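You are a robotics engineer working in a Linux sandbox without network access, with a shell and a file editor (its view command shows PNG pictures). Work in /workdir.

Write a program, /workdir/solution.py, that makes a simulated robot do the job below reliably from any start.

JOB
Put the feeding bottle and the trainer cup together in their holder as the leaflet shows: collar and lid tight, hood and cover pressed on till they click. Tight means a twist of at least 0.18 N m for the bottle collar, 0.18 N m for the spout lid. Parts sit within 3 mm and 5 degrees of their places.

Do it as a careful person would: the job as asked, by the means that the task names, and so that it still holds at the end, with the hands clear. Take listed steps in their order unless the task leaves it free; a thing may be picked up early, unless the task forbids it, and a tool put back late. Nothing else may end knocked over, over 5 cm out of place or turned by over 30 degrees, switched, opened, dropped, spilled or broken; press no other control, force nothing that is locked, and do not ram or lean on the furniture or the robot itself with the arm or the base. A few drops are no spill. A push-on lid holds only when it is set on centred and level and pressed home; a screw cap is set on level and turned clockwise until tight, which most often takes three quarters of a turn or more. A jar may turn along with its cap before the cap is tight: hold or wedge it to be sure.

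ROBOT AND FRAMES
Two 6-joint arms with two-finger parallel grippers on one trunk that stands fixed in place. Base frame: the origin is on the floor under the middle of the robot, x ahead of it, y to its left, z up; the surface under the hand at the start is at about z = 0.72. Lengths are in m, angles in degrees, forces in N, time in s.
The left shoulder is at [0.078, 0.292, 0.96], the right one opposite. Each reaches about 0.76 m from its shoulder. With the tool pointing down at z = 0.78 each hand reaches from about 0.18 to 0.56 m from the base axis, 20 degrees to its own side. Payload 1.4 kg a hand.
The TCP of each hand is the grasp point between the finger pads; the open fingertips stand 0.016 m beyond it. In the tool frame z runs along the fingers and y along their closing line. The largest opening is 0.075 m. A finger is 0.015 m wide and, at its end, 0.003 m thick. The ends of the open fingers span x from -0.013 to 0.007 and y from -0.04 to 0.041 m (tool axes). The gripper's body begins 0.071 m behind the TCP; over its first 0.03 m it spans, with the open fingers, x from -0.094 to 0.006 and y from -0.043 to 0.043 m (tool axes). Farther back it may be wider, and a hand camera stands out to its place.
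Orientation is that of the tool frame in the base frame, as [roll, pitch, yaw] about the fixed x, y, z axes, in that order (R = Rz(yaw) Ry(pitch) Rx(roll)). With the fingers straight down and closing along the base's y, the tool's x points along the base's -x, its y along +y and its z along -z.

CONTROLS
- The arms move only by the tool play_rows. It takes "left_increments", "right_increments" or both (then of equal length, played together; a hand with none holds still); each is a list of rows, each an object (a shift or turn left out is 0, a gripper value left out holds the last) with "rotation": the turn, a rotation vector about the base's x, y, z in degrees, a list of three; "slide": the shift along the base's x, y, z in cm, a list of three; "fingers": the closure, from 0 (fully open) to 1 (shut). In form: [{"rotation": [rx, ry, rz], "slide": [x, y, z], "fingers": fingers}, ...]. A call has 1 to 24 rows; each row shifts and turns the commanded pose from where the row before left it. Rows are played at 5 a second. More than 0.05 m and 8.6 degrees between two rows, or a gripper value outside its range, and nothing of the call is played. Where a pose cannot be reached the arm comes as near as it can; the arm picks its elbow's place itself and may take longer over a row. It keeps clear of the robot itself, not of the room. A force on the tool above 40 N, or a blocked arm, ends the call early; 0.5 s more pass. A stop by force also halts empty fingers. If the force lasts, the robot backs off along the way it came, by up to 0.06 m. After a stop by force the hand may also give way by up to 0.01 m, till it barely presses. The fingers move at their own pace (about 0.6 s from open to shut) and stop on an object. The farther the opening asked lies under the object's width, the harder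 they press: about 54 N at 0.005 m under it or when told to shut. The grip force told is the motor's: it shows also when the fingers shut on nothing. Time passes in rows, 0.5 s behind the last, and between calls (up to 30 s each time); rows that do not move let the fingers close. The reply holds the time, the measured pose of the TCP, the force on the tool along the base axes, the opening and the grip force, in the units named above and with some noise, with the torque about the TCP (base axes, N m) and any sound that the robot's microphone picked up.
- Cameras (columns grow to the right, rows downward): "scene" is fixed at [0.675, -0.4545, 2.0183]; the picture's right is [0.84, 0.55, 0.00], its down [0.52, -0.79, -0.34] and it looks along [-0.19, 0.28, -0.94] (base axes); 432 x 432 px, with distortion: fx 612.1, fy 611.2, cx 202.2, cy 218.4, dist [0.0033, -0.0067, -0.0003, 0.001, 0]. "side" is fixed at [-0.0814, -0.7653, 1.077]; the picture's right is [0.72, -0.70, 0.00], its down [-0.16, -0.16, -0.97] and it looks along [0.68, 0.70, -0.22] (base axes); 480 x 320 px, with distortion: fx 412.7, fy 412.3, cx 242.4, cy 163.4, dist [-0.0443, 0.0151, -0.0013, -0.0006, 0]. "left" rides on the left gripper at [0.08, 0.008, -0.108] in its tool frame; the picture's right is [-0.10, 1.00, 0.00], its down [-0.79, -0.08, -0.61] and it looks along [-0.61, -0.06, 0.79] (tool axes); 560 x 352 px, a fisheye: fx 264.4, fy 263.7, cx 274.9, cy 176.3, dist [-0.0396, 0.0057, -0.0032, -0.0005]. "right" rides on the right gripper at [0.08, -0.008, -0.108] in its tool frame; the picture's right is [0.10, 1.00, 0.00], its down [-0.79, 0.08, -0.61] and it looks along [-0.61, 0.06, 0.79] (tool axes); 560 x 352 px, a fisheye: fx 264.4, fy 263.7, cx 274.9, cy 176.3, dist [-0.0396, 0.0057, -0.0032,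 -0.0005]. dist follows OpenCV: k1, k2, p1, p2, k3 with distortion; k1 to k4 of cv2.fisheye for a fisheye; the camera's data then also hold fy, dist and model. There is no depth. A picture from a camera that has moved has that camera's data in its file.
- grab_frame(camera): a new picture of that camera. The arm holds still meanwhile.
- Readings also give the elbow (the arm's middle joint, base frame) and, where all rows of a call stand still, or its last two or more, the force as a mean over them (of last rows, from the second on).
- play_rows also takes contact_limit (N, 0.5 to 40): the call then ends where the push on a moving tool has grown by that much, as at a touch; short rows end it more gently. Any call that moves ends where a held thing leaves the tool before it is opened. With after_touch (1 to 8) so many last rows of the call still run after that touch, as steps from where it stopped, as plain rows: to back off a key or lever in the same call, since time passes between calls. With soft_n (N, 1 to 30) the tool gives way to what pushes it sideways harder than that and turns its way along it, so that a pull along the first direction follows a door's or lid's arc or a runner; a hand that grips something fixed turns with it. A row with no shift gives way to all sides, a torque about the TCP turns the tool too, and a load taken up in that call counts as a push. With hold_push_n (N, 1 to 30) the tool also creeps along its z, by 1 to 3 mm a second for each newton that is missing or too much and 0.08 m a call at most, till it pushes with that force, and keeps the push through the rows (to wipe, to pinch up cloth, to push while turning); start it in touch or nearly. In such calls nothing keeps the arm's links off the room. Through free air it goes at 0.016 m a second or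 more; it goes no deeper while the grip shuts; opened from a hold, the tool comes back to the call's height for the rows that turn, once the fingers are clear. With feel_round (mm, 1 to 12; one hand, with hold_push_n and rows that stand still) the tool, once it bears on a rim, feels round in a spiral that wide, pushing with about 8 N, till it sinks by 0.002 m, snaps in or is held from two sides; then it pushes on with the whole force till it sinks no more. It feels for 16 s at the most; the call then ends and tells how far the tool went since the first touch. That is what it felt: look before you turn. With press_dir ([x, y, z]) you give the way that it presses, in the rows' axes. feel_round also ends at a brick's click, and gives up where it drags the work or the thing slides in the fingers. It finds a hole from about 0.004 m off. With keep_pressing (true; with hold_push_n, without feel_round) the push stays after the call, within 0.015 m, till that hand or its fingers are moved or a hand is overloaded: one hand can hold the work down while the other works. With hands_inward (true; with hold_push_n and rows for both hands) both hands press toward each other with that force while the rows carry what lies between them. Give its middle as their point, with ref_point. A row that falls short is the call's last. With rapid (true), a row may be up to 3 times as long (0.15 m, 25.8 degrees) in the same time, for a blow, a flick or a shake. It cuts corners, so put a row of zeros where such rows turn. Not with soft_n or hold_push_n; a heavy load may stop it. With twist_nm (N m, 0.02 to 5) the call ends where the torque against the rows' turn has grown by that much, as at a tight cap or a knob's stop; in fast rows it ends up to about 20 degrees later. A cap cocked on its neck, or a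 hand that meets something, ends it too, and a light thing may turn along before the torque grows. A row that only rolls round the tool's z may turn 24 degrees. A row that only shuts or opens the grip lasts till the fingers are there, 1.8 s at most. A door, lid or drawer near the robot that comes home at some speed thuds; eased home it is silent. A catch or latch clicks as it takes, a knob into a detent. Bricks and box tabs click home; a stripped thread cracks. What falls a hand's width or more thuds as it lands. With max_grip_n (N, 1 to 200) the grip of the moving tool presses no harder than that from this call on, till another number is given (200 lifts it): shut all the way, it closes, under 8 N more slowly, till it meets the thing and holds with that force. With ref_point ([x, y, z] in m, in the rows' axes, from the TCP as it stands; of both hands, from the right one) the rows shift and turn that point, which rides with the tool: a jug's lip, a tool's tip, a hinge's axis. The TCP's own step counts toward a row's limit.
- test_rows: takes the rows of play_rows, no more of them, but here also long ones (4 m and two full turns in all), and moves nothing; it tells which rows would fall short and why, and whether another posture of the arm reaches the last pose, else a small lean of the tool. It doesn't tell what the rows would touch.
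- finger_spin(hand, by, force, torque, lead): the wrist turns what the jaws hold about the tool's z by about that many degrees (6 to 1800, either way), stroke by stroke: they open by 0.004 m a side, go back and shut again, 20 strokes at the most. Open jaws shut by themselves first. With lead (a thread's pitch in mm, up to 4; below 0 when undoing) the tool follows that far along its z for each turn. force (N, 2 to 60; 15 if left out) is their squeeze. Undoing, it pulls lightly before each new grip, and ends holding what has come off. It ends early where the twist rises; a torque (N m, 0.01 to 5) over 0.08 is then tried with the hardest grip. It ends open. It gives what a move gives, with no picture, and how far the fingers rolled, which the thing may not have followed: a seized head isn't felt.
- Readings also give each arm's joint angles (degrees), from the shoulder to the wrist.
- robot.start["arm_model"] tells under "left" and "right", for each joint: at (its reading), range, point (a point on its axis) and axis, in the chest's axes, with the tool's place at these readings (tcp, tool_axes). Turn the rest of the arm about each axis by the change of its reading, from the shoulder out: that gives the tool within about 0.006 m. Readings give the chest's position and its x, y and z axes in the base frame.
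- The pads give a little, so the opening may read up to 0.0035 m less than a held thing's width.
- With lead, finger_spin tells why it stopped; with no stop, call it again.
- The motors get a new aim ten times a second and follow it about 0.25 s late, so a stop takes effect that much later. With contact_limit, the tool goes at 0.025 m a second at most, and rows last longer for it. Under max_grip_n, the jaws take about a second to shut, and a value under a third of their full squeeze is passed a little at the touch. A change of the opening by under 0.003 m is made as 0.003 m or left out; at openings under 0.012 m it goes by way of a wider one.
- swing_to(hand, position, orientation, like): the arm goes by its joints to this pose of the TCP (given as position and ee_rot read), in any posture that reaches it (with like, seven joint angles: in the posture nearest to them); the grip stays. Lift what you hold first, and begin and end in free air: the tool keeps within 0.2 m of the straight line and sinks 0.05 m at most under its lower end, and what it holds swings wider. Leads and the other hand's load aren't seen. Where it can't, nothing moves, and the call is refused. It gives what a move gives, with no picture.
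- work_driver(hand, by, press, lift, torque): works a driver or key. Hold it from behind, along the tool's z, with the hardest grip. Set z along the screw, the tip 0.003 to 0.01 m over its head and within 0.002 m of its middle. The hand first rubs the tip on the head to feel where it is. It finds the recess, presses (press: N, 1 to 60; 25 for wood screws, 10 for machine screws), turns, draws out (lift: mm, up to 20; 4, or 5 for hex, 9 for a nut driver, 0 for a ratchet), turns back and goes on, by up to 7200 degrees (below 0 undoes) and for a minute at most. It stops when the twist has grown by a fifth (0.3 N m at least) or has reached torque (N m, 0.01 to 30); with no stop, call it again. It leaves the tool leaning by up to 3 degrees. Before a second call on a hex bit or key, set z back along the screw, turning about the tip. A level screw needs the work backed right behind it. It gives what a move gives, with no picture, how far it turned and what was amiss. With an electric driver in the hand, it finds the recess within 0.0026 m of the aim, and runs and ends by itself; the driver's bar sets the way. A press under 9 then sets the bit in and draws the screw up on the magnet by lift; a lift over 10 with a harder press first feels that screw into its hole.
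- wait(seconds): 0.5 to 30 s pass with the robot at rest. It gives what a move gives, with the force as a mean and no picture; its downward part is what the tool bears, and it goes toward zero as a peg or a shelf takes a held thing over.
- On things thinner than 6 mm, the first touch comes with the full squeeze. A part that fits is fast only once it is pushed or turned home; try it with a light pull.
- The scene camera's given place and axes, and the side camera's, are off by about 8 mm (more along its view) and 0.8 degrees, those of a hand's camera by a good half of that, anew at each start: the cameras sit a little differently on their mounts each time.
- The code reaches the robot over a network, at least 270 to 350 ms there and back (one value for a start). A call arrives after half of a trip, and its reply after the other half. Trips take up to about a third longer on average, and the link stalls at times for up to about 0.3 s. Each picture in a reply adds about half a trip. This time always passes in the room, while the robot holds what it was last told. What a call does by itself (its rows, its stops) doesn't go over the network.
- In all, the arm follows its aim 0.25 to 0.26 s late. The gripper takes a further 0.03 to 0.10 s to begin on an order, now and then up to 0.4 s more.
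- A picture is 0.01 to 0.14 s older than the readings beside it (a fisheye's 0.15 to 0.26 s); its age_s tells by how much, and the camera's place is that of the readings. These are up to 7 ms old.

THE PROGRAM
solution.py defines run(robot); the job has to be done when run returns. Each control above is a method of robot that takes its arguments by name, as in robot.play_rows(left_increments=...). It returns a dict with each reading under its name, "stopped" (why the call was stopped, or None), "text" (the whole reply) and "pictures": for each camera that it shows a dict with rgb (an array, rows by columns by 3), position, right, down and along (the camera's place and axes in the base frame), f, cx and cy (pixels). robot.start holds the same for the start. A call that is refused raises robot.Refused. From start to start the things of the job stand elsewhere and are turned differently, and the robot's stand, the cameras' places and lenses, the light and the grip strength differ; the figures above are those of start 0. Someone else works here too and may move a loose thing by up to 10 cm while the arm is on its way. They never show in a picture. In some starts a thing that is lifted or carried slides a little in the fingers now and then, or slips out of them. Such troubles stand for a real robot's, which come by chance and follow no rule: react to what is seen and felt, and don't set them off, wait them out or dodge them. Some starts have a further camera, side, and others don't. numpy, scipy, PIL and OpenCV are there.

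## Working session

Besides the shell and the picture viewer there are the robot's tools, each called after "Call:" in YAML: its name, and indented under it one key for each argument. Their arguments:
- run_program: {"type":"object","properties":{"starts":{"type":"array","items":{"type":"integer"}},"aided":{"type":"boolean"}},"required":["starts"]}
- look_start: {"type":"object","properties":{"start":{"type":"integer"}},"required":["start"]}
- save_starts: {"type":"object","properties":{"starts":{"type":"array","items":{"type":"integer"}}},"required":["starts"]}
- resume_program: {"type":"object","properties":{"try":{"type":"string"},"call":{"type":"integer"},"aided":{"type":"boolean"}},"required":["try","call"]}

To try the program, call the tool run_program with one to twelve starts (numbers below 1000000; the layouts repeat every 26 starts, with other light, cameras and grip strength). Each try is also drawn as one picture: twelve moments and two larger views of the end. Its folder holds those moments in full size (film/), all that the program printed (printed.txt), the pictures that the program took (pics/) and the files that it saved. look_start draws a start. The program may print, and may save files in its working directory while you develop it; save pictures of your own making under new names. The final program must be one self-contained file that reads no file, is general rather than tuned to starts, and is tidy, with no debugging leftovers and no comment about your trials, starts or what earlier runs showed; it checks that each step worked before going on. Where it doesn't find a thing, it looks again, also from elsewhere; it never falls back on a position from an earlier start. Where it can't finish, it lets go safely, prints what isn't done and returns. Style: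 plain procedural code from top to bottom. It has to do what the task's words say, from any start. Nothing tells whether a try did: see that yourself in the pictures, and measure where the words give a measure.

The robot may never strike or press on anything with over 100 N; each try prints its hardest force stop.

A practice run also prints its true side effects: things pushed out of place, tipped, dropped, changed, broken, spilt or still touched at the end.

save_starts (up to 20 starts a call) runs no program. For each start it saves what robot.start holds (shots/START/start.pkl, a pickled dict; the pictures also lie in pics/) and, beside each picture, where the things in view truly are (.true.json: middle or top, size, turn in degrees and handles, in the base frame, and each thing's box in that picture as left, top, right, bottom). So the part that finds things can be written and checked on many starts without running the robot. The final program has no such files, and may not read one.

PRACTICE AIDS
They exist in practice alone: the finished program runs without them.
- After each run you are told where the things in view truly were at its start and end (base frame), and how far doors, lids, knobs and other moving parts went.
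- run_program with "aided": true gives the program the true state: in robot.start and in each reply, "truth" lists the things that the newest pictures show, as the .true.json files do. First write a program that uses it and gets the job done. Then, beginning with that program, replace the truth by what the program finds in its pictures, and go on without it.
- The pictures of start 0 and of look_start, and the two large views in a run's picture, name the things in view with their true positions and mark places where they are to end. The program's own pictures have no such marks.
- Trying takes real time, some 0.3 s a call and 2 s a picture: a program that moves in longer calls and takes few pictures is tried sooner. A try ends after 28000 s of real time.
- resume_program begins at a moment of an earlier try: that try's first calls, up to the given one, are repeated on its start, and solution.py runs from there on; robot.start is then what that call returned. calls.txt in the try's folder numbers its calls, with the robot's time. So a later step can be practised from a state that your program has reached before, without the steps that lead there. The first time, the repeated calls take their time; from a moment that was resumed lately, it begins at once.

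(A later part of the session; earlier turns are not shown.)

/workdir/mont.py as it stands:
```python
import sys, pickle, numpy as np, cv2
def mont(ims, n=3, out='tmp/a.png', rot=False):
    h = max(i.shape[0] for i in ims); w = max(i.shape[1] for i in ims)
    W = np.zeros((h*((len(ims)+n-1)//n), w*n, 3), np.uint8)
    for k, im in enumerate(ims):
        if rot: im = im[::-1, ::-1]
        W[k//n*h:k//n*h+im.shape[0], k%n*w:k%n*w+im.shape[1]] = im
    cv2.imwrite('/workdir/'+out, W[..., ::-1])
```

View /workdir/runs/035_start1080/film.png

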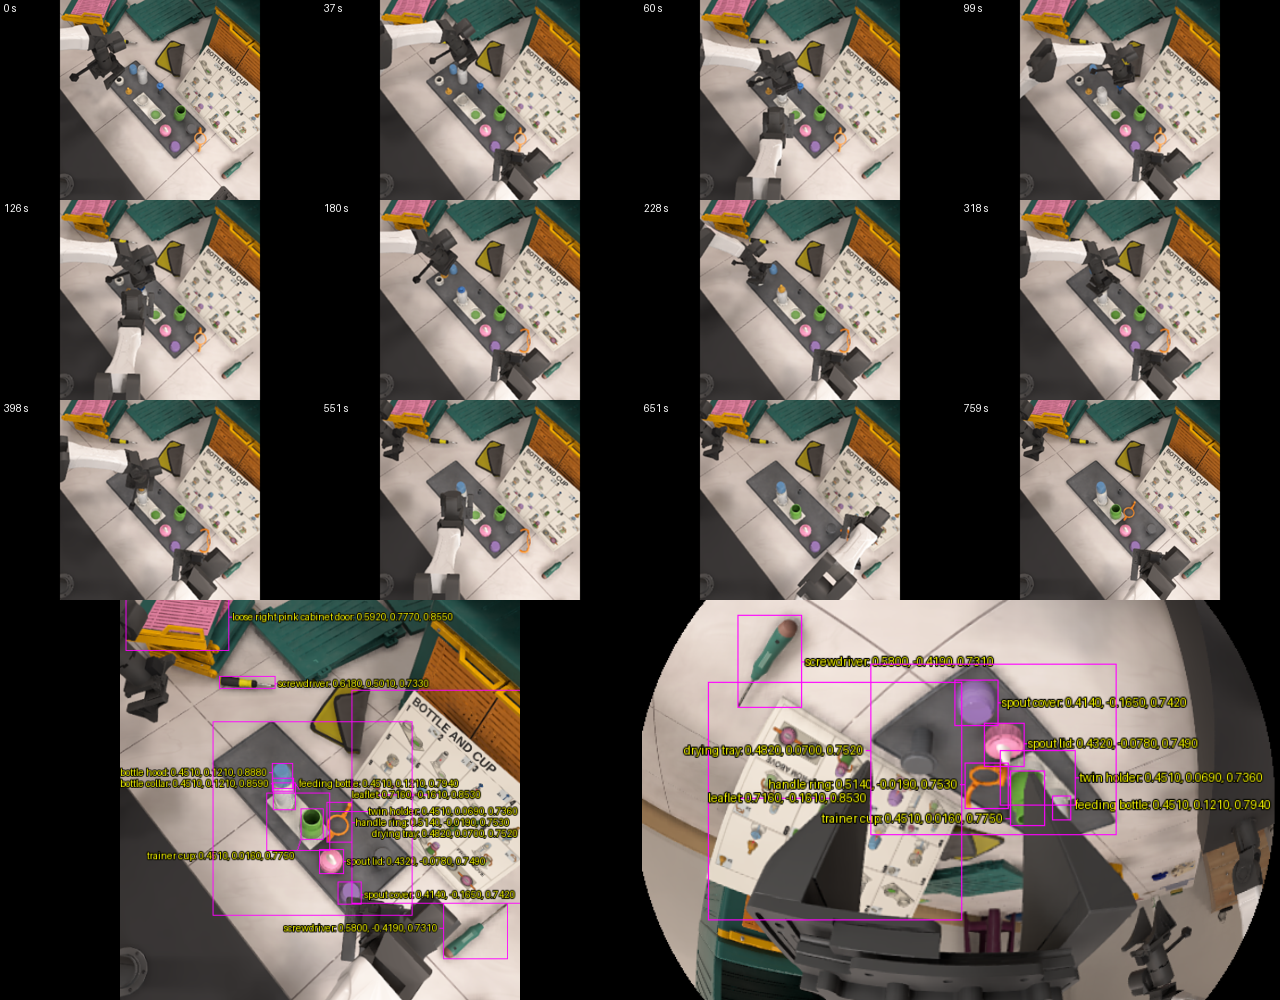

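```bash
cd /workdir && ls runs/035_start1080/pics/*.png | tail -22 | xargs -n1 basename | tr '\n' ' '; cat pics.py; cat src/d_belief.py
```

```text
394_right.png 395_left.png 398_right.png 399_left.png 403_right.png 404_left.png 406_right.png 407_left.png 411_right.png 412_left.png 419_right.png 426_right.png 428_right.png 432_right.png 436_right.png 438_right.png 443_right.png 445_right.png 447_right.png 463_right.png 465_right.png 469_right.png # pics.py run cols n1 n2 ... : montage of saved pictures
import sys, glob, cv2, numpy as np
from mont import mont
ims=[]
for n in sys.argv[3:]:
    f=glob.glob(f'/workdir/runs/{sys.argv[1]}/pics/{int(n):03d}_*.png')[0]
    im=np.ascontiguousarray(cv2.imread(f)[::-1,::-1,::-1]); cv2.putText(im,f.split('/')[-1][:-4],(5,18),0,.6,(255,255,255),2); ims.append(im)
mont(ims,int(sys.argv[2]))


# ---------------------------------------------------------------- the arms' kinematics

JOINTS = [0, 1, 3, 4, 5, 6]
DOWN = np.diag([-1.0, 1.0, -1.0])
LEVER = np.array([1, 1, 1, 0.2, 0.2, 0.2])      # weighs a turn against a shift
ARMS = {}


def read_arm(start, hand):
    model, axes, chest = start["arm_model"][hand], np.array(start["chest axes"]).T, np.array(start["chest position"])
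    u, _, v = np.linalg.svd(axes @ np.array(model["tool_axes"]).T)
    directions = unit(np.array(model["axis"])[JOINTS] @ axes.T)
    ARMS[hand] = dict(at=np.radians(model["at"])[JOINTS], range=np.radians(model["range"])[JOINTS], axes=directions,
                      skews=np.cross(np.eye(3), directions[:, None]), points=np.array(model["point"])[JOINTS] @ axes.T + chest,
                      tool=pose(axes @ model["tcp"] + chest, u @ v))


def forward(hand, angles):
    """The tool's pose, its Jacobian and the joints' places."""
    arm, T, points, axes = ARMS[hand], np.eye(4), [], []
    for point, axis, K, a in zip(arm["points"], arm["axes"], arm["skews"], angles - arm["at"]):
        points.append(T[:3, :3] @ point + T[:3, 3])
        axes.append(T[:3, :3] @ axis)
        R = np.eye(3) + np.sin(a) * K + (1 - np.cos(a)) * K @ K
        T = T @ pose(point - R @ point, R)
    T, points, axes = T @ arm["tool"], np.array(points), np.array(axes)
    return T, np.vstack([np.cross(axes, T[:3, 3] - points).T, axes.T]), points


def joints_near(hand, target, angles, margin=0, rounds=3):
    """Joint angles that bring the tool to the target, this many degrees inside their limits and with the elbow well bent."""
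    low, high = ARMS[hand]["range"].T + np.radians([[margin], [-margin]])
    low[2], weights = np.radians(10 + 12 * np.sqrt(margin)), LEVER ** 2
    for _ in range(rounds):
        T, J, _ = forward(hand, angles)
        miss, J = step_between(T, target), weights[:, None] * J
        if np.linalg.norm(LEVER * miss) < 2e-5:
            break
        for _ in range(4):
            change = np.linalg.solve(J.T @ J + 2e-6 * np.eye(6), J.T @ (weights * miss))
            blocked = (angles <= low) & (change < 0) | (angles >= high) & (change > 0)
            if not blocked.any():
                break
            J[:, blocked.argmax()] = 0
        angles = np.clip(angles + change * min(1, 0.6 / (abs(change).max() + 1e-9)), low, high)
    return angles


# ---------------------------------------------------------------- what the program believes
# One Kalman filter holds each thing's pose, each camera's mount, and how far each hand truly is from its reading:
# the arm's "bend" (joint offsets, sag, a shift of the stand) and its "slack", which changes as it moves.

NOW = {}        # the robot and its latest readings
MEAN = {}       # poses (of a held thing and of a hand's camera: in the tool's frame) and the arms' error vectors
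SLOT = {}       # where each entry of MEAN stands in the covariance
CARRIER = {}    # the hand that a part or a camera moves with
KNOWN = set()   # the things whose place is known
COV = np.zeros((160, 160))
SLACK = np.r_[[0.0008] * 3, np.radians([0.2] * 3)]


def spread(level, upward, lean, yaw):
    """Standard deviations of a pose from mm and degrees."""
    return np.r_[np.array([level, level, upward]) / 1000, np.radians([lean, lean, yaw])]


def believe(name, value, sigmas):
    if name not in SLOT:
        first = max((s.stop for s in SLOT.values()), default=0)
        SLOT[name] = slice(first, first + len(sigmas))
    MEAN[name] = value
    COV[SLOT[name], :] = COV[:, SLOT[name]] = 0
    doubt(name, sigmas)


def doubt(name, sigmas):
    COV[SLOT[name], SLOT[name]] += np.diag(np.square(sigmas))


def shift_belief(origin, change):
    for name, value in origin.items():
        MEAN[name] = nudged(value, change[SLOT[name]]) if value.ndim == 2 else value + change[SLOT[name]]


def bend_slope(hand, angles):
    """How the tool's true pose departs from its reading with each of the arm's errors."""
    _, J, points = forward(hand, angles)
    masses = np.array([(points[1] + points[2]) / 2, (points[2] + points[3]) / 2, points[3], points[4], points[5]])
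    weight_torque = [J[3:, j] @ np.cross(np.array([14, 10, 4, 4, 7])[j - 1:] @ (masses[j - 1:] - points[j]), -UP) for j in (1, 2, 3)]
    return np.c_[J, J[:, 1:4] * weight_torque, np.eye(6)]


def note(reply):
    """Takes in new readings."""
    NOW["reply"] = reply
    NOW["clicked"] = NOW.get("clicked") or "snap" in reply.get("heard", "")
    for hand in HANDS:
        read = pose(reply[hand + "_position"], Rotation.from_euler("xyz", reply[hand + "_ee_rot"], degrees=True).as_matrix())
        angles = joints_near(hand, read, np.radians(reply[hand + "_joint angles"])[JOINTS])
        if hand in NOW:
            moved = step_between(NOW[hand]["read"], read)
            keep = np.exp(-np.linalg.norm(moved[:3]) / 0.06 - np.linalg.norm(moved[3:]) / 0.5)
            slack = SLOT[hand + " slack"]
            MEAN[hand + " slack"] = keep * MEAN[hand + " slack"]
            COV[slack, :] *= keep
            COV[:, slack] *= keep
            doubt(hand + " slack", SLACK * np.sqrt(1 - keep ** 2))
        state = NOW.setdefault(hand, dict(command=read))
        state.update(read=read, angles=angles, bend=bend_slope(hand, angles), opening=reply[hand + "_opening"])
    return reply


def tool_error(hand, bend):
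    return bend @ MEAN[hand + " bend"] + MEAN[hand + " slack"]


def pose_of(name):
    """Where a thing, a camera or a hand's tool truly is."""
    if name in HANDS:
        return nudged(NOW[name]["read"], tool_error(name, NOW[name]["bend"]))
    return pose_of(CARRIER[name]) @ MEAN[name] if name in CARRIER else MEAN[name]


def pose_slope(name):
    """How that pose changes with the filter's state (6 rows)."""
    slope, frame = np.zeros((6, len(COV))), np.eye(4)
    if name in HANDS:
        slope[:, SLOT[name + " bend"]], slope[:, SLOT[name + " slack"]] = NOW[name]["bend"], np.eye(6)
        return slope
    if name in CARRIER:
        slope, frame = pose_slope(CARRIER[name]), pose_of(CARRIER[name])
        slope[:3] += np.cross(slope[3:].T, frame[:3, :3] @ MEAN[name][:3, 3]).T
    slope[:, SLOT[name]] = np.kron(np.eye(2), frame[:3, :3])
    return slope


def attach(name, carrier, sigmas):
    """From now on the part moves with this hand or thing (None: with nothing)."""
    T, slope, frame = pose_of(name), pose_slope(name), pose_of(carrier) if carrier else np.eye(4)
    CARRIER.pop(name, None)
    MEAN[name] = inverse(frame) @ T
    if carrier:
        CARRIER[name] = carrier
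        carried = pose_slope(name)
        carried[:, SLOT[name]] = 0
        slope -= carried
    change = np.eye(len(COV))
    change[SLOT[name]] = np.kron(np.eye(2), frame[:3, :3].T) @ slope
    COV[:] = change @ COV @ change.T
    doubt(name, sigmas)


def impose(name, slope, miss, sigmas):
    """Takes in what must hold for a part's pose on its carrier: slope @ its change = miss."""
    H = np.zeros((len(miss), len(COV)))
    H[:, SLOT[name]] = slope
    gain = COV @ H.T @ inverse(H @ COV @ H.T + np.diag(np.square(sigmas)))
    shift_belief(dict(MEAN), gain @ miss)
    COV[:] -= gain @ H @ COV


def centre_in_fingers(name):
    """A round part that is gripped stands midway between the fingers and square to their closing line."""
    centre, axis = MEAN[name][:3, 3], MEAN[name][:3, 2]
    closing, to_pads = np.array([0.0, 1.0, 0.0]), axis * (axis @ (PADS - centre))
    slope = [np.r_[closing, np.cross(to_pads, closing)], np.r_[0, 0, 0, np.cross(axis, closing)]]
    impose(name, slope, -np.array([(centre + to_pads)[1], axis[1]]), [0.0005, np.radians(0.7)])


def loosen(name, slide, pivot):
    """A gripped part may have slid along the pads (mm) or pivoted about the closing line (degrees)."""
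    closing = np.array([0.0, 1.0, 0.0])
    swing = np.radians(pivot) * np.r_[np.cross(closing, MEAN[name][:3, 3] - PADS), closing]
    COV[SLOT[name], SLOT[name]] += np.outer(swing, swing)
    doubt(name, np.r_[slide / 1000 * np.array([1, 0.1, 1]), np.radians([0.1, 0, 0.1])])


def start_belief(robot):
    for table in (NOW, MEAN, SLOT, CARRIER, KNOWN):
        table.clear()
    start = robot.start
    NOW["robot"] = robot
    for hand in HANDS:
        read_arm(start, hand)
        believe(hand + " bend", np.zeros(15), np.r_[np.radians([0.7, 1.5, 1.5, 2.5, 2.5, 2.5, 0.15, 0.2, 0.7]), spread(3, 3, 0.4, 0.4)])
        believe(hand + " slack", np.zeros(6), SLACK)
    note(start)
    for hand in HANDS:
        CARRIER[hand + " camera"] = hand
        believe(hand + " camera", inverse(NOW[hand]["read"]) @ camera_pose(start["pictures"][hand]), spread(4.5, 5.5, 0.35, 0.35))
    believe("scene camera", camera_pose(start["pictures"]["scene"]), spread(8, 12, 0.7, 0.7))
    for name in SHAPES:
        believe(name, pose((0.48, 0, TRAY_TOP)), np.zeros(6))


def scene_things(camera):
    things = {name: (SHAPES[name], pose_of(name)) for name in SHAPES if name in KNOWN}
    for name in SOFT:
        if name in things and CARRIER.get(name) in HANDS:
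            closing, squash = MEAN[name][1, :3], np.clip(1 - NOW[CARRIER[name]]["opening"] / SOFT[name], 0, 0.4)
            things[name] = (SHAPES[name], pose_of(name) @ pose(rotation=np.eye(3) - squash * np.outer(closing, closing)))
    for hand in HANDS:
        things[hand] = (gripper_solids(NOW[hand]["opening"]) + (WRIST if hand != camera else []), pose_of(hand))
    return things


def take_picture(camera):
    return prepare(dict(NOW["robot"].grab_frame(camera=camera)["pictures"][camera], name=camera))


def measure(pic, wanted, reach, widest):
    """Seeks the wanted things' edge points in a picture. Returns for each its thing, how its pixel moves with the state,
    how far it was sought, where it was found and how strongly, how much it counts, and whether the colours fit."""
    camera = pic["name"] + " camera"
    eye = pose_of(camera)
    edges = expected_edges(pic, eye, scene_things(pic["name"]), [name for name in wanted if name in SHAPES or name == pic["name"]])
    if len(edges["points"]) < 5:
        return None
    uv, normal, slope = edge_geometry(pic, eye, edges)
    J = -np.c_[slope, np.cross(edges["points"] - eye[:3, 3], slope)] @ pose_slope(camera)
    width, weight = np.zeros(len(uv)), np.zeros(len(uv))
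    for name in np.unique(edges["name"]):
        rows, key = edges["name"] == name, (camera, name)
        J[rows] += np.c_[slope[rows], np.cross(edges["points"][rows] - pose_of(name)[:3, 3], slope[rows])] @ pose_slope(name)
        unsure = np.sqrt(((J[rows] @ COV) * J[rows]).sum(1).max())
        reach[key] = max(2, 0.6 * reach[key]) if key in reach else np.clip(2.5 * unsure + 1.5, 3.3, widest)
        width[rows], weight[rows] = reach[key], 1 / max(2, rows.sum() / 25)
    offset, strength, colour_fits = find_edges(pic, uv, normal, edges, width)
    sure = np.where(np.linalg.norm(edges["contrast"], axis=1) > 0.12, 1, 0.35)
    return edges["name"], J, width, offset, strength, sure, weight, colour_fits


def match(pics, wanted, first=0.0, widest=22):
    """Moves the belief till the wanted things' outlines lie on the pictures' edges.
    Returns the information gained, and for each thing the share of its edge points that were found and their number."""
    origin, change = dict(MEAN), np.zeros(len(COV)) + first
    shift_belief(origin, change)
    reach, information, shares = {}, np.zeros_like(COV), {}
    for _ in range(9):
        measured = [rows for rows in (measure(pic, wanted, reach, widest) for pic in pics) if rows]
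        if not measured:
            break
        names, J, width, left, strength, sure, weight, colour_fits = map(np.concatenate, zip(*measured))
        weight *= sure * np.clip((strength - 0.015) / 0.05, 0, 1) / (width / 5) ** 2
        offset = left + J @ change
        for scale in (0.8, 0.4, 0.25):
            robust = weight / (1 + (left / (scale * width)) ** 2)
            information = J.T @ (robust[:, None] * J)
            change = COV @ np.linalg.solve(np.eye(len(COV)) + information @ COV, J.T @ (robust * offset))
            left = offset - J @ change
        shift_belief(origin, change)
        found = (abs(left) < 0.9) & (strength > 0.03) | colour_fits
        shares = {name: (np.average(found, weights=sure * (names == name)), (names == name).sum()) for name in wanted if name in names}
        if width.max() <= 2:
            break
    return information, shares


def fit(pics, wanted, first=0.0, widest=22):
    """Updates the belief from pictures. Returns those of the wanted things that they confirm, and those that they contradict."""
    origin, wanted, missed = dict(MEAN), sorted(wanted), set()
    for _ in range(3):
        information, shares = match(pics, wanted, first, widest)
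        poor = {name for name, (share, _) in shares.items() if share < 0.4}
        missed |= {name for name in poor if shares[name][1] >= 30}
        if not poor:
            COV[:] = COV @ np.linalg.inv(np.eye(len(COV)) + information @ COV)
            COV[:] = (COV + COV.T) / 2
            return {name for name, (share, count) in shares.items() if share > 0.5 and count >= 20}, missed
        MEAN.update(origin)
        wanted = [name for name in wanted if name not in poor]
    return set(), missed


# ---------------------------------------------------------------- finding things

def find_fingers(hand, pictures):
    """Places a hand's camera on its mount by the open fingers, which stay dark through all pictures. True if they are found."""
    pic = prepare(dict(pictures[0], rgb=np.max([pic["rgb"] for pic in pictures], 0), name=hand))
    camera, slot = pose_of(hand + " camera"), SLOT[hand + " camera"]
    uv, normal, slope = edge_geometry(pic, camera, expected_edges(pic, camera, scene_things(hand), [hand]))
    shifts = np.random.default_rng(0).normal(0, 0.005, (12000, 3))
    across = -shifts @ (slope @ pose_of(hand)[:3, :3]).T
    inside, outside = (pixels_at(pic["colours"], uv + normal * (across + side)[..., None]).mean(-1) for side in (-2.5, 2.5))
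    first = np.zeros(len(COV))
    first[slot][:3] = shifts[np.clip(outside - inside - np.maximum(0, inside - 0.4), -0.2, 0.25).mean(1).argmax()]
    return hand in fit([pic], [hand], first, 5)[0]


def register(pic, name):
    """A rough search for the holder, or for the tray with it. Returns the change of the state that puts it there, and its score."""
    rim = np.array([(s * 0.11, y, 0, s, 0, 0) for s in (-1, 1) for y in np.linspace(-0.27, 0.27, 14)]
                   + [(x, s * 0.28, 0, 0, s, 0) for s in (-1, 1) for x in np.linspace(-0.1, 0.1, 8)])
    plate = np.array([(s * 0.037, y, 0.004, -s, 0, 0) for s in (-1, 1) for y in np.linspace(-0.08, 0.08, 7)]
                     + [(x, s * 0.09, 0.004, 0, -s, 0) for s in (-1, 1) for x in (-0.025, 0, 0.025)])
    middle, rim_weight = (HOLDER_ON_TRAY, 0.5) if name == "tray" else ((0, 0, 0), 0)
    borders = np.r_[rim, plate + np.r_[middle, 0, 0, 0]]
    points = np.r_[borders[:, :3] + 0.012 * borders[:, 3:], borders[:, :3] - 0.012 * borders[:, 3:], [np.add(middle, (0, -0.052, 0.01))]]
    features = cv2.GaussianBlur(np.dstack([np.minimum(pic["colours"].min(2), 0.8), likeness(pic["colours"], GREEN)]), (0, 0), 2.5)
    camera, seen_from, T = pose_of(pic["name"] + " camera"), pose_slope(pic["name"] + " camera"), pose_of(name)
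    slope = pose_slope(name) - seen_from
    slope[:3] -= np.cross(seen_from[3:].T, T[:3, 3] - camera[:3, 3]).T
    prior = slope @ COV @ slope.T + 1e-12 * np.eye(6)
    random = np.random.default_rng(0)
    steps = random.multivariate_normal(np.zeros(6), 1.5 * prior, 12000)
    for keep in (60, 40, 30, 20, 1):
        placed = np.einsum("sij,nj->sni", turn(steps[:, 3:]) @ T[:3, :3], points) + T[:3, 3] + steps[:, None, :3]
        uv = project(pic, apply(inverse(camera), placed))
        values = pixels_at(features, uv) * in_picture(pic, uv)[..., None]
        n = len(borders)
        both = in_picture(pic, uv[:, :n]) & in_picture(pic, uv[:, n:-1])
        contrast = np.clip((values[:, :n, 0] - values[:, n:-1, 0]) / 0.3, -0.5, 1) * both
        score = rim_weight * contrast[:, :len(rim)].mean(1) + 0.35 * contrast[:, len(rim):].mean(1) + 0.15 * values[:, -1, 1]
        best = steps[np.argsort(-score)[:keep]]
        jitter = random.multivariate_normal(np.zeros(6), prior, 2000) * random.uniform(0.02, 0.35, (2000, 1))
        steps = np.r_[best, best[random.integers(keep, size=2000)] + jitter]
    return COV @ slope.T @ np.linalg.solve(prior, best[0]), score.max()


def ground_at(points):
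    """The height of the tray or the table under these points."""
    return np.where((abs(apply(inverse(pose_of("tray")), points)[..., :2]) < (0.11, 0.28)).all(-1), TRAY_TOP, TABLE)


def rest_pose(name, lean):
    """A part as it stands or lies at the origin, tipped about the x axis by this many degrees."""
    R = turn(np.radians([lean, 0, 0]))
    surface = SURFACE[name] @ R.T
    return pose((0, -surface[:, 1].mean() * (lean > 0), -surface[:, 2].min() if lean or name == "ring" else 0), R)


def silhouette(solid, T, eye, depth):
    """Thirty points just inside the outline of a solid placed at T, followed by thirty just outside."""
    eye = apply(inverse(T), eye)
    rows = outline(solid, eye, 0.004)
    across = unit(np.cross(rows[:, :3] - eye, rows[:, 3:6]))
    across *= np.sign((across * rows[:, 6:9]).sum(1))[:, None] * depth
    rim = np.flatnonzero(~np.isfinite(ray_hits(solid, eye, unit(rows[:, :3] + across - eye))))
    chosen = rim[np.linspace(0, len(rim) - 1, 30).astype(int)]
    return apply(T, np.r_[rows[chosen, :3] - across[chosen], rows[chosen, :3] + across[chosen]])


def likely_poses(pic, name, lean):
    """Poses on a grid round the tray in which the outline and colour of a part with this lean suit the picture best."""
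    camera, solid = pose_of(pic["name"] + " camera"), SHAPES[name][0]
    xs, ys = np.arange(-0.25, 0.13, 0.004), np.arange(-0.42, 0.42, 0.004)
    places = apply(pose_of("tray"), np.stack(np.meshgrid(xs, ys, [0], indexing="ij"), -1).reshape(-1, 3))
    places[:, 2] = ground_at(places)
    if name == "ring" and not lean:
        places[np.linalg.norm(places - apply(pose_of("tray"), RING_POST), axis=1) < 0.012, 2] += RING_POST_LIFT
    rests = [pose(rotation=yaw_turn(heading)) @ rest_pose(name, lean) for heading in (range(0, 360, 12) if lean % 180 else [0])]
    to_eye = camera[:3, 3] - places
    away, bearings = np.hypot(to_eye[:, 0], to_eye[:, 1]), turn(np.arctan2(to_eye[:, 1], to_eye[:, 0])[:, None] * UP)
    neutral, score = np.ptp(solid["colour"]) < 0.1, np.zeros((len(places), len(rests)))
    features = np.dstack([likeness(pic["colours"], solid["colour"]), pic["colours"].mean(2)])
    middles = project(pic, apply(inverse(camera), places + 0.02 * UP))
    visible = in_picture(pic, middles) & (away < 0.35) & (pixels_at(maximum_filter(features[..., 0], 90), middles) > 0.5)
    for band in np.unique(np.round(away[visible] / 0.05)):
        cells = np.flatnonzero(visible & (np.round(away / 0.05) == band))
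        eye = np.array([away[cells].mean(), 0, to_eye[cells, 2].mean()])
        for column, rest in enumerate(rests):
            points = silhouette(solid, rest, eye, 0.0015 if name == "ring" else 0.0028)
            uv = project(pic, apply(inverse(camera), points @ bearings[cells].transpose(0, 2, 1) + places[cells, None]))
            inside, outside = np.split(pixels_at(features, uv), 2, axis=1)
            drop = inside - outside
            evidence = inside[..., 0] * np.clip(abs(drop[..., 1]) / 0.12, 0, 1) if neutral else drop[..., 0]
            score[cells, column] = (evidence * in_picture(pic, uv[:, :30])).mean(1)
    peak = score == maximum_filter(score.reshape(len(xs), len(ys), -1), (7, 7, 3), mode="wrap").reshape(score.shape)
    best = sorted(np.argwhere(peak & (score > 0.25)), key=lambda at: -score[tuple(at)])[:40]
    return [pose(places[cell], bearings[cell]) @ rests[column] for cell, column in best]


def handle_yaw(pic, place):
    """The direction in which the ring's handles show."""
    yaws = np.arange(-90, 90, 3)
    points = [(s * x / 1000, 0, z / 1000) for x, z in [(31, 3)] + HANDLE for s in (-1, 1)]
    uv = project(pic, apply(inverse(pose_of(pic["name"] + " camera")), np.array([apply(pose(place, yaw_turn(a)), points) for a in yaws])))
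    return yaws[gaussian_filter1d(pixels_at(likeness(pic["colours"], ORANGE), uv).mean(1), 1, mode="wrap").argmax()]


def best_fit(pics, name, starts, sigmas):
    """Matches a part to the pictures from each of these poses. Returns for each how well it fits above ground, and where it ends."""
    origin, before, known, trials = dict(MEAN), COV.copy(), set(KNOWN), []
    KNOWN.add(name)
    for T in starts:
        believe(name, T, sigmas)
        share, count = match(pics, [name])[1].get(name, (0, 0))
        points = apply(pose_of(name), SURFACE[name])
        sunk = (ground_at(points) - points[:, 2]).max()
        trials.append((share * min(1, count / 30) - 60 * max(0, sunk - 0.002), MEAN[name]))
        MEAN.update(origin)
    COV[:] = before
    KNOWN.intersection_update(known)
    return trials


def forget(name):
    attach(name, None, np.zeros(6))
    KNOWN.discard(name)


def has_room(name, T):
    """Whether a part could rest at T without being inside the holder or another part."""
    on_holder = (abs(apply(inverse(pose_of("holder")) @ T, SURFACE[name])[:, :2]) < (0.037, 0.09)).all(1)
    middles = {other: apply(pose_of(other), SURFACE[other].mean(0))[:2] for other in loose_parts()}
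    return on_holder.mean() < 0.2 and all(np.linalg.norm(apply(T, SURFACE[name].mean(0))[:2] - middle) > 0.03 for middle in middles.values())


def candidates(pic, name, leans, perches=()):
    """Poses in which a part suits the picture: at rest anywhere with one of these leans, or near one of the perches.
    Each comes with its score, from which the less likely kinds of rest lose a little, and with its spread."""
    sigmas = spread(2, 3, 4, 5)
    trials = [(share - 0.15, T, sigmas) for share, T in best_fit([pic], name, perches, sigmas)]
    for lean in leans:
        sigmas = spread(4, 3, 6, 7) if lean % 180 else spread(3, 2, 3, 4) if name == "ring" else spread(3, 1, 0.5, 0)
        starts = [T for T in likely_poses(pic, name, lean) if has_room(name, T)][:8 if lean % 180 else 4]
        if name == "ring" and not lean:
            starts = [pose(T[:3, 3], yaw_turn(handle_yaw(pic, T[:3, 3]))) for T in starts]
        trials += [(share - 0.08 * (lean > 0) - 0.12 * (lean == 180), T, sigmas) for share, T in best_fit([pic], name, starts, sigmas)]
    return [trial for trial in trials if trial[0] > 0.55]


def accept(name, trials):
    """Believes the best of the candidates. True if there is one."""
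    if trials:
        believe(name, *max(trials, key=lambda trial: trial[0])[1:])
        KNOWN.add(name)
    return bool(trials)


def search(pic, name, leans=(0,), perches=()):
    forget(name)
    return accept(name, candidates(pic, name, leans, perches))


# Slides (mm) and pivots (degrees) of a part in the fingers, the likely ones first. A jar may slide till it hangs by its neck.
SLIDES = [((0,), (0, -5, 5)), ((-4, 4, 8, 13, 18, 24), (0,)), ((0, 6, 12, 18), (-22, -11, 11, 22)), ((25, 32, 39, 46), (-20, -10, 0, 10, 20))]


def follow_slide(pics, name):
    """Tries whether a held part has swung round or slid down in the fingers, and keeps what suits the pictures best."""
    down, sigmas = -pose_of(CARRIER[name])[2, :3] * (1, 0, 1), np.r_[0.0015, 0.0004, 0.0015, np.radians([0.5, 2, 0.5])]
    trials = []
    for slides, angles in SLIDES:
        starts = [pose(PADS, turn(np.radians([0, angle, 0]))) @ pose(slide / 1000 * down - PADS) @ MEAN[name] for slide in slides for angle in angles]
        for share, T in best_fit(pics, name, starts, sigmas):
            change = np.linalg.norm(step_between(MEAN[name], T) / sigmas)
            trials.append((share - 0.035 * np.sqrt(change), change, T))
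        score, change, found = max(trials, key=lambda trial: trial[0])
        if score > 0.62:
            break
    if change > 1.5 and score > 0.45:
        if change > 4: print('NOTE slide', name, len(pics), '%.2f %.2f' % (trials[0][0], score), step_between(MEAN[name], found) * [1e3, 1e3, 1e3, 57, 57, 57])  # dev
        believe(name, found, sigmas)


def find_tray(pic):
    """Places the camera of this picture by the tray and its holder. True if they are found."""
    if "tray" not in KNOWN:
        believe("tray", pose((0.48, 0, TRAY_TOP)), spread(90, 0, 0, 15))
    origin, before, known = dict(MEAN), COV.copy(), set(KNOWN)
    first, score = register(pic, "tray")
    if "tray" not in KNOWN:
        shift_belief(origin, first)
        believe("tray", MEAN["tray"], spread(20, 0, 0, 3))
        believe("holder", MEAN["tray"] @ pose(HOLDER_ON_TRAY), spread(20, 0, 0, 3))
        KNOWN.update(("tray", "holder"))
        first = 0.0
    if score > 0.35 and {"tray", "holder"} <= fit([pic], KNOWN | set(HANDS), first, 12)[0]:
        return True
    MEAN.update(origin)
    COV[:] = before
    KNOWN.intersection_update(known)
    return False


def find_holder(pics):
    """Finds the holder again if it has been moved."""
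    last, before, sigmas = MEAN["holder"], COV.copy(), spread(5, 0.5, 0.1, 4)
    believe("holder", last, spread(50, 0, 0, 20))
    starts = [last] + [nudged(last, register(pic, "holder")[0][SLOT["holder"]]) for pic in pics]
    COV[:] = before
    share, found = max(best_fit(pics, "holder", starts, sigmas), key=lambda trial: trial[0] - 2 * distance(last, trial[1]))
    if share > 0.6 and distance(last, found) > 0.005:
        print('NOTE holder', share, step_between(last, found))  # dev
        believe("holder", found, sigmas)


def loose_parts():
    return {name for name in PARTS if name in KNOWN and name not in CARRIER}


def look(*hands):
    """Takes a picture with each of these hands' cameras and learns from them. Returns the things that they confirm."""
    pics = [take_picture(hand) for hand in hands]
    held = {name for name in KNOWN if CARRIER.get(name) in HANDS}
    for name in KNOWN - held:
        doubt(name, spread(0.2 if name in PARTS else 0.02, 0.02, 0.01, 0.01))
    if "ring" in KNOWN and COV[SLOT["ring"], SLOT["ring"]][5, 5] > 0.1:
        ring, sigmas = pose_of("ring"), np.sqrt(np.diag(COV)[SLOT["ring"]])
        change = wrapped(handle_yaw(pics[0], ring[:3, 3]) - yaw_of(ring), 180)
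        believe("ring", MEAN["ring"] @ pose(rotation=yaw_turn(change)), np.r_[sigmas[:5], np.radians(4)])
    confirmed, missed = fit(pics, KNOWN - held | set(hands))
    if "holder" in missed:
        find_holder(pics)
    for name in held:
        follow_slide(pics, name)
        loosen(name, 0.4, 0.8)
        confirmed |= fit(pics, [name])[0]
    for name in sorted(missed & loose_parts()):
        last = MEAN[name]
        if level_distance(last, pose_of(hands[0] + " camera")) < 0.3 and not search(pics[0], name):
            believe(name, last, spread(2, 1, 1, 3))
            KNOWN.add(name)
    return confirmed
```

```bash
cd /workdir && python3 pics.py 035_start1080 3 426 428 432 436 438 443 445 447 463 465 469 2>&1 | tail -3; sed -n 360,410p runs/035_start1080/calls.txt | tr '\n' ';'
```

```text
360 602.0 s grab_frame;361 602.5 s grab_frame;362 605.6 s play_rows;363 607.2 s play_rows;364 609.3 s play_rows;365 609.6 s grab_frame;366 610.0 s grab_frame;367 615.8 s play_rows;368 617.0 s play_rows;369 621.0 s play_rows;370 622.5 s play_rows;371 623.9 s play_rows;372 624.2 s grab_frame;373 626.7 s play_rows;374 628.3 s play_rows;375 630.0 s play_rows;376 632.8 s play_rows;377 633.8 s play_rows;378 637.3 s play_rows;379 637.6 s grab_frame;380 645.0 s play_rows;381 645.3 s grab_frame;382 650.7 s play_rows;383 651.7 s play_rows;384 652.0 s grab_frame;385 660.0 s play_rows;386 661.0 s play_rows;387 662.4 s play_rows;388 662.7 s grab_frame;389 665.6 s play_rows;390 666.0 s grab_frame;391 667.5 s play_rows;392 668.7 s play_rows;393 669.7 s play_rows;394 670.8 s play_rows;395 671.1 s grab_frame;396 674.0 s play_rows;397 674.3 s grab_frame;398 676.6 s play_rows;399 676.9 s grab_frame;400 680.3 s play_rows;401 684.8 s play_rows;402 685.9 s play_rows;403 686.9 s play_rows;404 687.9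 s play_rows;405 692.0 s play_rows;406 693.7 s play_rows;407 695.3 s play_rows;408 696.4 s play_rows;409 700.4 s play_rows;410 701.7 s play_rows;
```

View /workdir/tmp/a.png

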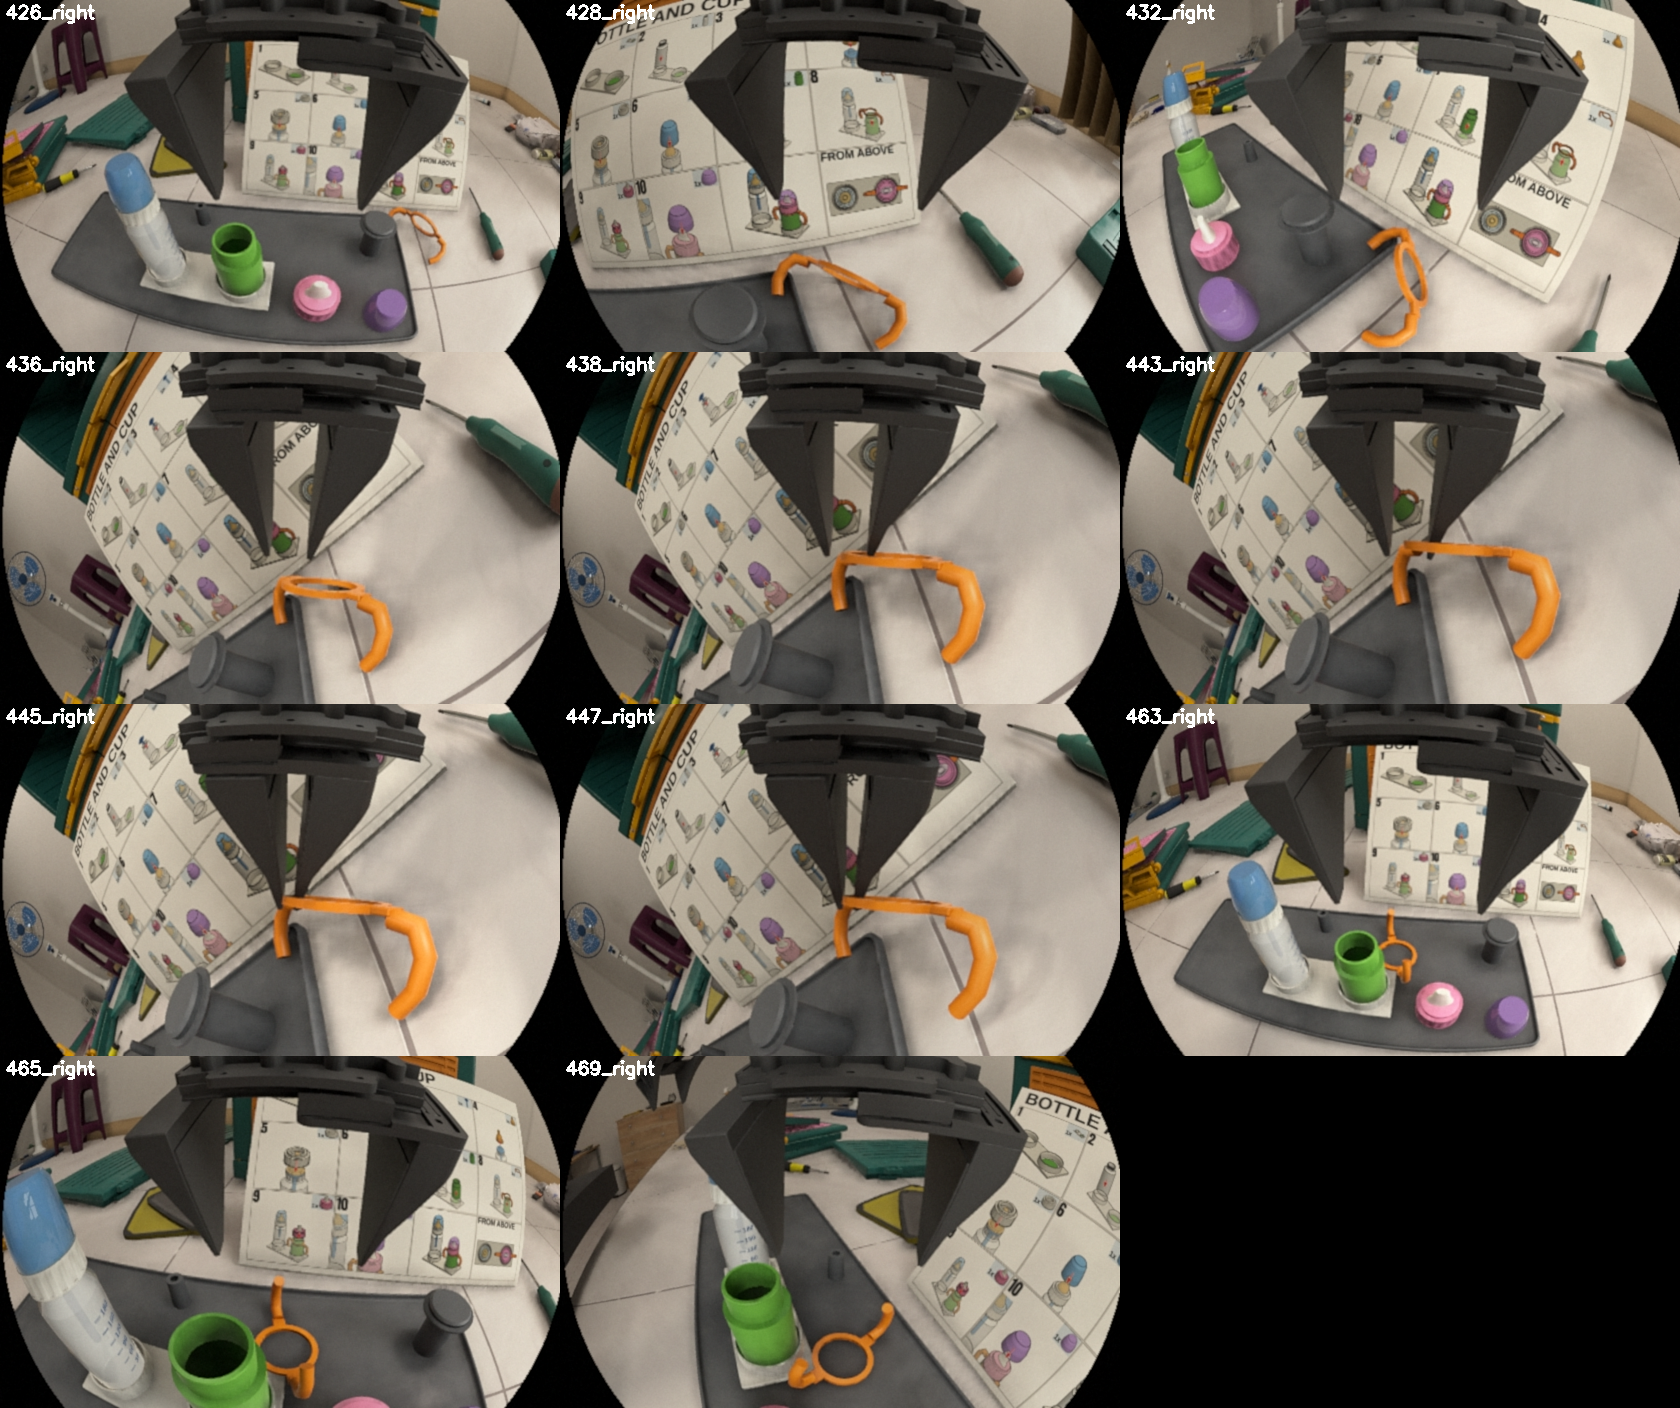

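```bash
cd /workdir && grep -c "slipped" runs/0[2-3]*/printed.txt | grep -v ":0" ; echo; grep -H "slipped" runs/0[2-3]*/printed.txt | cut -c1-120 | sort | uniq -c; echo; grep -l "slip_on" runs/*/printed.txt | tr '\n' ' '; ls *.py; cat src/b_shapes.py
```

```text
runs/022_start1/printed.txt:1
runs/022_start13/printed.txt:1
runs/025_start29/printed.txt:1
runs/035_start1080/printed.txt:1

      1 runs/022_start1/printed.txt:TROUBLE the cup has slipped out of the fingers
      1 runs/022_start13/printed.txt:TROUBLE the ring has slipped out of the fingers
      1 runs/025_start29/printed.txt:Trouble: the ring has slipped out of the fingers.
      1 runs/035_start1080/printed.txt:Trouble: the ring has slipped out of the fingers.

base.py
build.py
bundle.py
cam0.py
chk.py
dev.py
devlib.py
ed.py
ffit.py
kfit.py
kin.py
mont.py
off.py
pics.py
pics2.py
probe1.py
probe2.py
s1.py
s10.py
s2.py
s3.py
s4.py
s5.py
s6.py
s7.py
s8.py
s9.py
shapes0.py
show.py
solution.py
summ.py
sysid.py
sysid2.py
t1.py
t10.py
t11.py
t12.py
t13.py
t14.py
t15.py
t16.py
t17.py
t18.py
t19.py
t2.py
t20.py
t21.py
t22.py
t23.py
t24.py
t25.py
t26.py
t27.py
t28.py
t29.py
t3.py
t30.py
t4.py
t40.py
t5.py
t6.py
t7.py
t8.py
t9.py
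t_col.py
t_dbg.py
t_find.py
t_log.py
x1.py
x10.py
x11.py
x12.py
x2.py
x3.py
x4.py
x5.py
x6.py
x7.py
x8.py
x9.py


# ---------------------------------------------------------------- the things of the job (mm, origin in the middle of the foot)

WHITE, GREY, DARK, BACKDROP = (1.0, 1.0, 1.0), (0.7, 0.7, 0.7), (0.33, 0.33, 0.33), (0.88, 0.88, 0.88)
GREEN, PINK, PURPLE = (0.3, 0.62, 0.17), (0.95, 0.47, 0.66), (0.66, 0.45, 0.85)
SKY, BLUE, AMBER, ORANGE = (0.36, 0.56, 0.8), (0.12, 0.38, 0.76), (0.8, 0.52, 0.17), (1.0, 0.52, 0.14)
HANDLE = [(35.4, -0.3), (49, -3.1), (55, -14.1), (53.9, -27.9), (46, -41)]

SHAPES = {
    "tray": [box((-106.5, 106.5), (-276, 276), (-5, -0.05), DARK, False),
             turned([(9, 0), (9, 34.7), (0, 34.7)], DARK, (72, 30, 0)),
             turned([(15.7, 0), (15.7, 50), (23.1, 51), (23.1, 59.4), (0, 59.4)], DARK, (40, -228, 0)),
             *[rod((s * 106.5, -268, 2.1), (s * 106.5, 268, 2.1), 4.4, DARK) for s in (-1, 1)],
             *[rod((-98, s * 276.1, 2.1), (98, s * 276.1, 2.1), 4.4, DARK) for s in (-1, 1)]],
    "holder": [box((-36.7, 36.7), (-90, 90), (3.6, 4.3), WHITE),
               turned([(31.1, 4), (31.1, 22.2), (28.4, 22.2), (28.4, 4)], WHITE, (0, 52, 0)),
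               turned([(33.2, 4), (33.2, 22.2), (30.5, 22.2), (30.5, 4)], WHITE, (0, -52, 0)),
               turned([(0, 5), (24, 5), (24, 5.1), (0, 5.1)], GREEN, (0, -52, 0))],
    "bottle": [turned([(0, 0.8), (25, 0.8), (25.9, 4.8), (25.9, 103), (22.2, 107.2), (18.2, 113.5), (18.2, 128), (15.3, 128), (15.3, 113)], GREY)],
    "vent": [turned([(0, 0), (4, 0), (4, 66.5), (13.5, 72.5), (14.6, 78.5), (17.8, 78.5), (17.8, 80.6), (8.3, 80.6), (8.3, 90.5), (0, 90.5)], BLUE)],
    "teat": [turned([(0, 0.5), (17.8, 0.5), (17.8, 2.8), (13.5, 2.8), (13.5, 13.5), (11.8, 18.2), (6.6, 25.9), (5.7, 31.9), (5.6, 38.3),
                     (4.7, 41), (0, 41)], AMBER)],
    "collar": [turned([(0, 0.3), (24.5, 0.3), (24.5, 18.4), (19.6, 18.4), (19.6, 22.7), (18, 24), (14.1, 24), (14.1, 16), (19, 16), (19, 0.3)],
                      GREY, creases=(2, 6))],
    "hood": [turned([(0, 0.5), (23.8, 0.5), (23.6, 13.1), (21.6, 26.2), (19.9, 37.6), (15.9, 45), (0, 45)], SKY)],
    "cup": [turned([(0, 1.5), (27, 1.5), (27.9, 4.8), (27.9, 67.7), (25.3, 68.9), (22.2, 68.9), (22.2, 90), (19.5, 90), (19.5, 3), (0, 3)],
                   GREEN, creases=(7,))],
    "ring": [turned([(23.4, 2), (23.4, 0.3), (28.3, 0.3), (28.3, 4.6), (23.4, 4.6), (23.4, 2)], ORANGE),
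             *[box((s * 27, s * 37), (-5.6, 5.6), (0.3, 4.6), ORANGE) for s in (-1, 1)],
             *[rod((s * a[0], 0, a[1]), (s * b[0], 0, b[1]), 4.8, ORANGE) for s in (-1, 1) for a, b in zip(HANDLE, HANDLE[1:])]],
    "lid": [turned([(0, 1), (28, 1), (28, 22.2), (23.2, 22.2), (23.2, 26.5), (14.4, 30.1), (0, 30.1)], PINK, creases=(2, 4)),
            turned([(12, 30), (7.5, 49), (0, 49)], WHITE, outlined=False)],
    "cover": [turned([(0, 0.6), (27.3, 0.6), (27.3, 12.7), (24.7, 21.6), (21.5, 29.7), (18.9, 34.2), (0, 34.2)], PURPLE)],
}
PARTS = ["bottle", "vent", "teat", "collar", "hood", "cup", "ring", "lid", "cover"]
HANDS = ["left", "right"]
TABLE, TRAY_TOP = 0.72, 0.725
HOLDER_ON_TRAY = (-0.03, 0, 0)
RING_POST, RING_POST_LIFT = (0.04, -0.228, 0), 0.011     # on its post the ring is this much higher than on its handles
LEANS = dict(bottle=(0, 6, 90, 180), vent=(0, 80), teat=(0, 108), collar=(0, 90, 180), hood=(0, 98, 180), cup=(0, 6, 90, 180), ring=(0, 63, 180),
             lid=(0, 90, 127), cover=(0, 100, 180))      # the angles at which each part can come to rest
SOFT = dict(teat=0.0267, hood=0.0463, cover=0.0533)      # the opening of the fingers under which these parts are squashed
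LEAFLET = np.array([(0.13 + 0.39 * z, y, z) for z in np.arange(0, 0.28, 0.02) for y in np.arange(-0.46, 0.46, 0.02)])

# Sections through a finger, in the tool's frame: z, x of its far and near edge, y of its inner and outer face.
FINGER = [(16, 0.5, 5, 0, 2.5), (10.4, -7.6, 6.3, 0, 3.1), (-14, -29.3, 7.2, 0.7, 6.9), (-44, -56, 7.7, 2.5, 18.5), (-71, -80, 8, 0, 24)]
PADS = np.array([0.0, 0.0, 0.008])
PALM = [box((-94, 8), (-50, 50), (-105, -68), DARK, False), box((-10, 8), (-45, 45), (-70, -50), DARK, False)]
WRIST = [box((-85, -5), (-40, 40), (-260, -100), DARK, False), box((-10, 100), (-24, 24), (-130, -90), DARK, False)]


def gripper_solids(opening):
    solids = []
    for side in (-1, 1):
        sections = [[(x, side * (500 * opening + y), z) for x in (far, near) for y in (inner, outer)] for z, far, near, inner, outer in FINGER]
        solids += [block(sections[0] + sections[1] + sections[2], DARK), block(sections[2] + sections[3], DARK),
                   block(sections[3] + sections[4], DARK, False)]
    return solids + PALM


def surface_points(solids, pace=0.012):
    points = []
    for solid in solids:
        if "corners" in solid:
            for a, b in (solid["corners"][list(edge[:2])] for edge in solid["edges"]):
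                points.append(np.linspace(a, b, int(np.linalg.norm(b - a) / pace) + 2))
            continue
        for a, b in zip(solid["profile"], solid["profile"][1:]):
            for r, z in np.linspace(a, b, int(np.linalg.norm(b - a) / 0.008) + 2):
                angles = np.linspace(0, 2 * np.pi, int(r * 900) + 1, endpoint=False)
                points.append(apply(solid["frame"], np.c_[r * np.cos(angles), r * np.sin(angles), z + 0 * angles]))
    return np.vstack(points)


SURFACE = {name: surface_points(solids, 0.003 if name == "ring" else 0.012) for name, solids in SHAPES.items()}
TRAY_RELIEF = surface_points(SHAPES["tray"][1:])


def height_of(name):
    return SURFACE[name][:, 2].max()
```

```bash
cd /workdir && cat build.py; cat devlib.py; ls src; cat src/spy.py 2>/dev/null || cat spy.py
```

```text
"""build.py            -> final solution
   build.py dev [script.py] [run n] -> dev build; with run n: state after call n of that run"""
import sys, glob, pickle, base64
src = ''.join(open(f).read() for f in sorted(glob.glob('/workdir/src/[a-z]_*.py')))
a = sys.argv[1:]
if a:
    a = a[1:]; script = ''
    if a and a[0].endswith('.py'): script = open(a[0]).read(); a = a[1:]
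    state, n = None, 0
    if a:
        n = int(a[1]); state = base64.b64encode(pickle.load(open(f'/workdir/runs/{a[0]}/log.pkl', 'rb'))['states'][n]).decode()
    src += f"\nSTATE = {state!r}\nSTATE_N = {n}\nTRACE = {open('/workdir/trace.txt').read().split()}\n" + open('/workdir/dev.py').read() + '\n' + script
else:
    src = ''.join(l for l in src.splitlines(True) if not l.rstrip().endswith('# dev'))
open('/workdir/solution.py', 'w').write(src)
import glob, pickle, zlib, sys, re, json, time
for f in sorted(glob.glob('/workdir/src/[a-z]_*.py')): exec(compile(open(f).read(), f, 'exec'))
STATE=None; TRACE=[]
exec(open('/workdir/dev.py').read())
np.set_printoptions(suppress=True, linewidth=220, precision=2)
from mont import mont
def load_run(run):
    return pickle.load(open((glob.glob(f'/workdir/runs/{run}/log.pkl') or glob.glob(f'/workdir/runs/{run}*/log.pkl'))[0], 'rb'))
def pic_at(L, n):
    e = next(e for e in L['looks'] if e['n'] == n)
    return prepare(dict(e['pic'], rgb=cv2.imdecode(e['png'], 1), name=e['cam']))
def overlay(pic, k=2):
    im = cv2.resize(pic['rgb'], None, fx=k, fy=k, interpolation=cv2.INTER_CUBIC)
    cam = pose_of(pic['name']+' camera'); th = scene_things(pic['name'])
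    e = expected_edges(pic, cam, th, [n for n in th if n not in HANDS or n == pic['name']])
    if len(e['points']):
        uv, n, g = edge_geometry(pic, cam, e)
        for p, c in zip(uv, e['contrast']):
            q = (p+.5)*k-.5
            cv2.circle(im, (int(q[0]*16), int(q[1]*16)), 14, (255,0,0) if np.linalg.norm(c) > .12 else (255,255,0), -1, cv2.LINE_AA, 4)
    return im
def crop(im, pic, name, k, half=70):
    uv = (project(pic, apply(inverse(pose_of(pic['name']+' camera')), apply(pose_of(name), (0,0,CENTRE.get(name,0)))))*k).astype(int)
    im = np.pad(im, ((half*k,)*2, (half*k,)*2, (0,0)))
    uv = np.clip(uv, 0, np.array(im.shape[1::-1])-2*half*k)
    return im[uv[1]:uv[1]+2*half*k, uv[0]:uv[0]+2*half*k]
a_geom.py
b_shapes.py
c_edges.py
d_belief.py
e_motion.py
f_job.pycat: spy.py: No such file or directory
```

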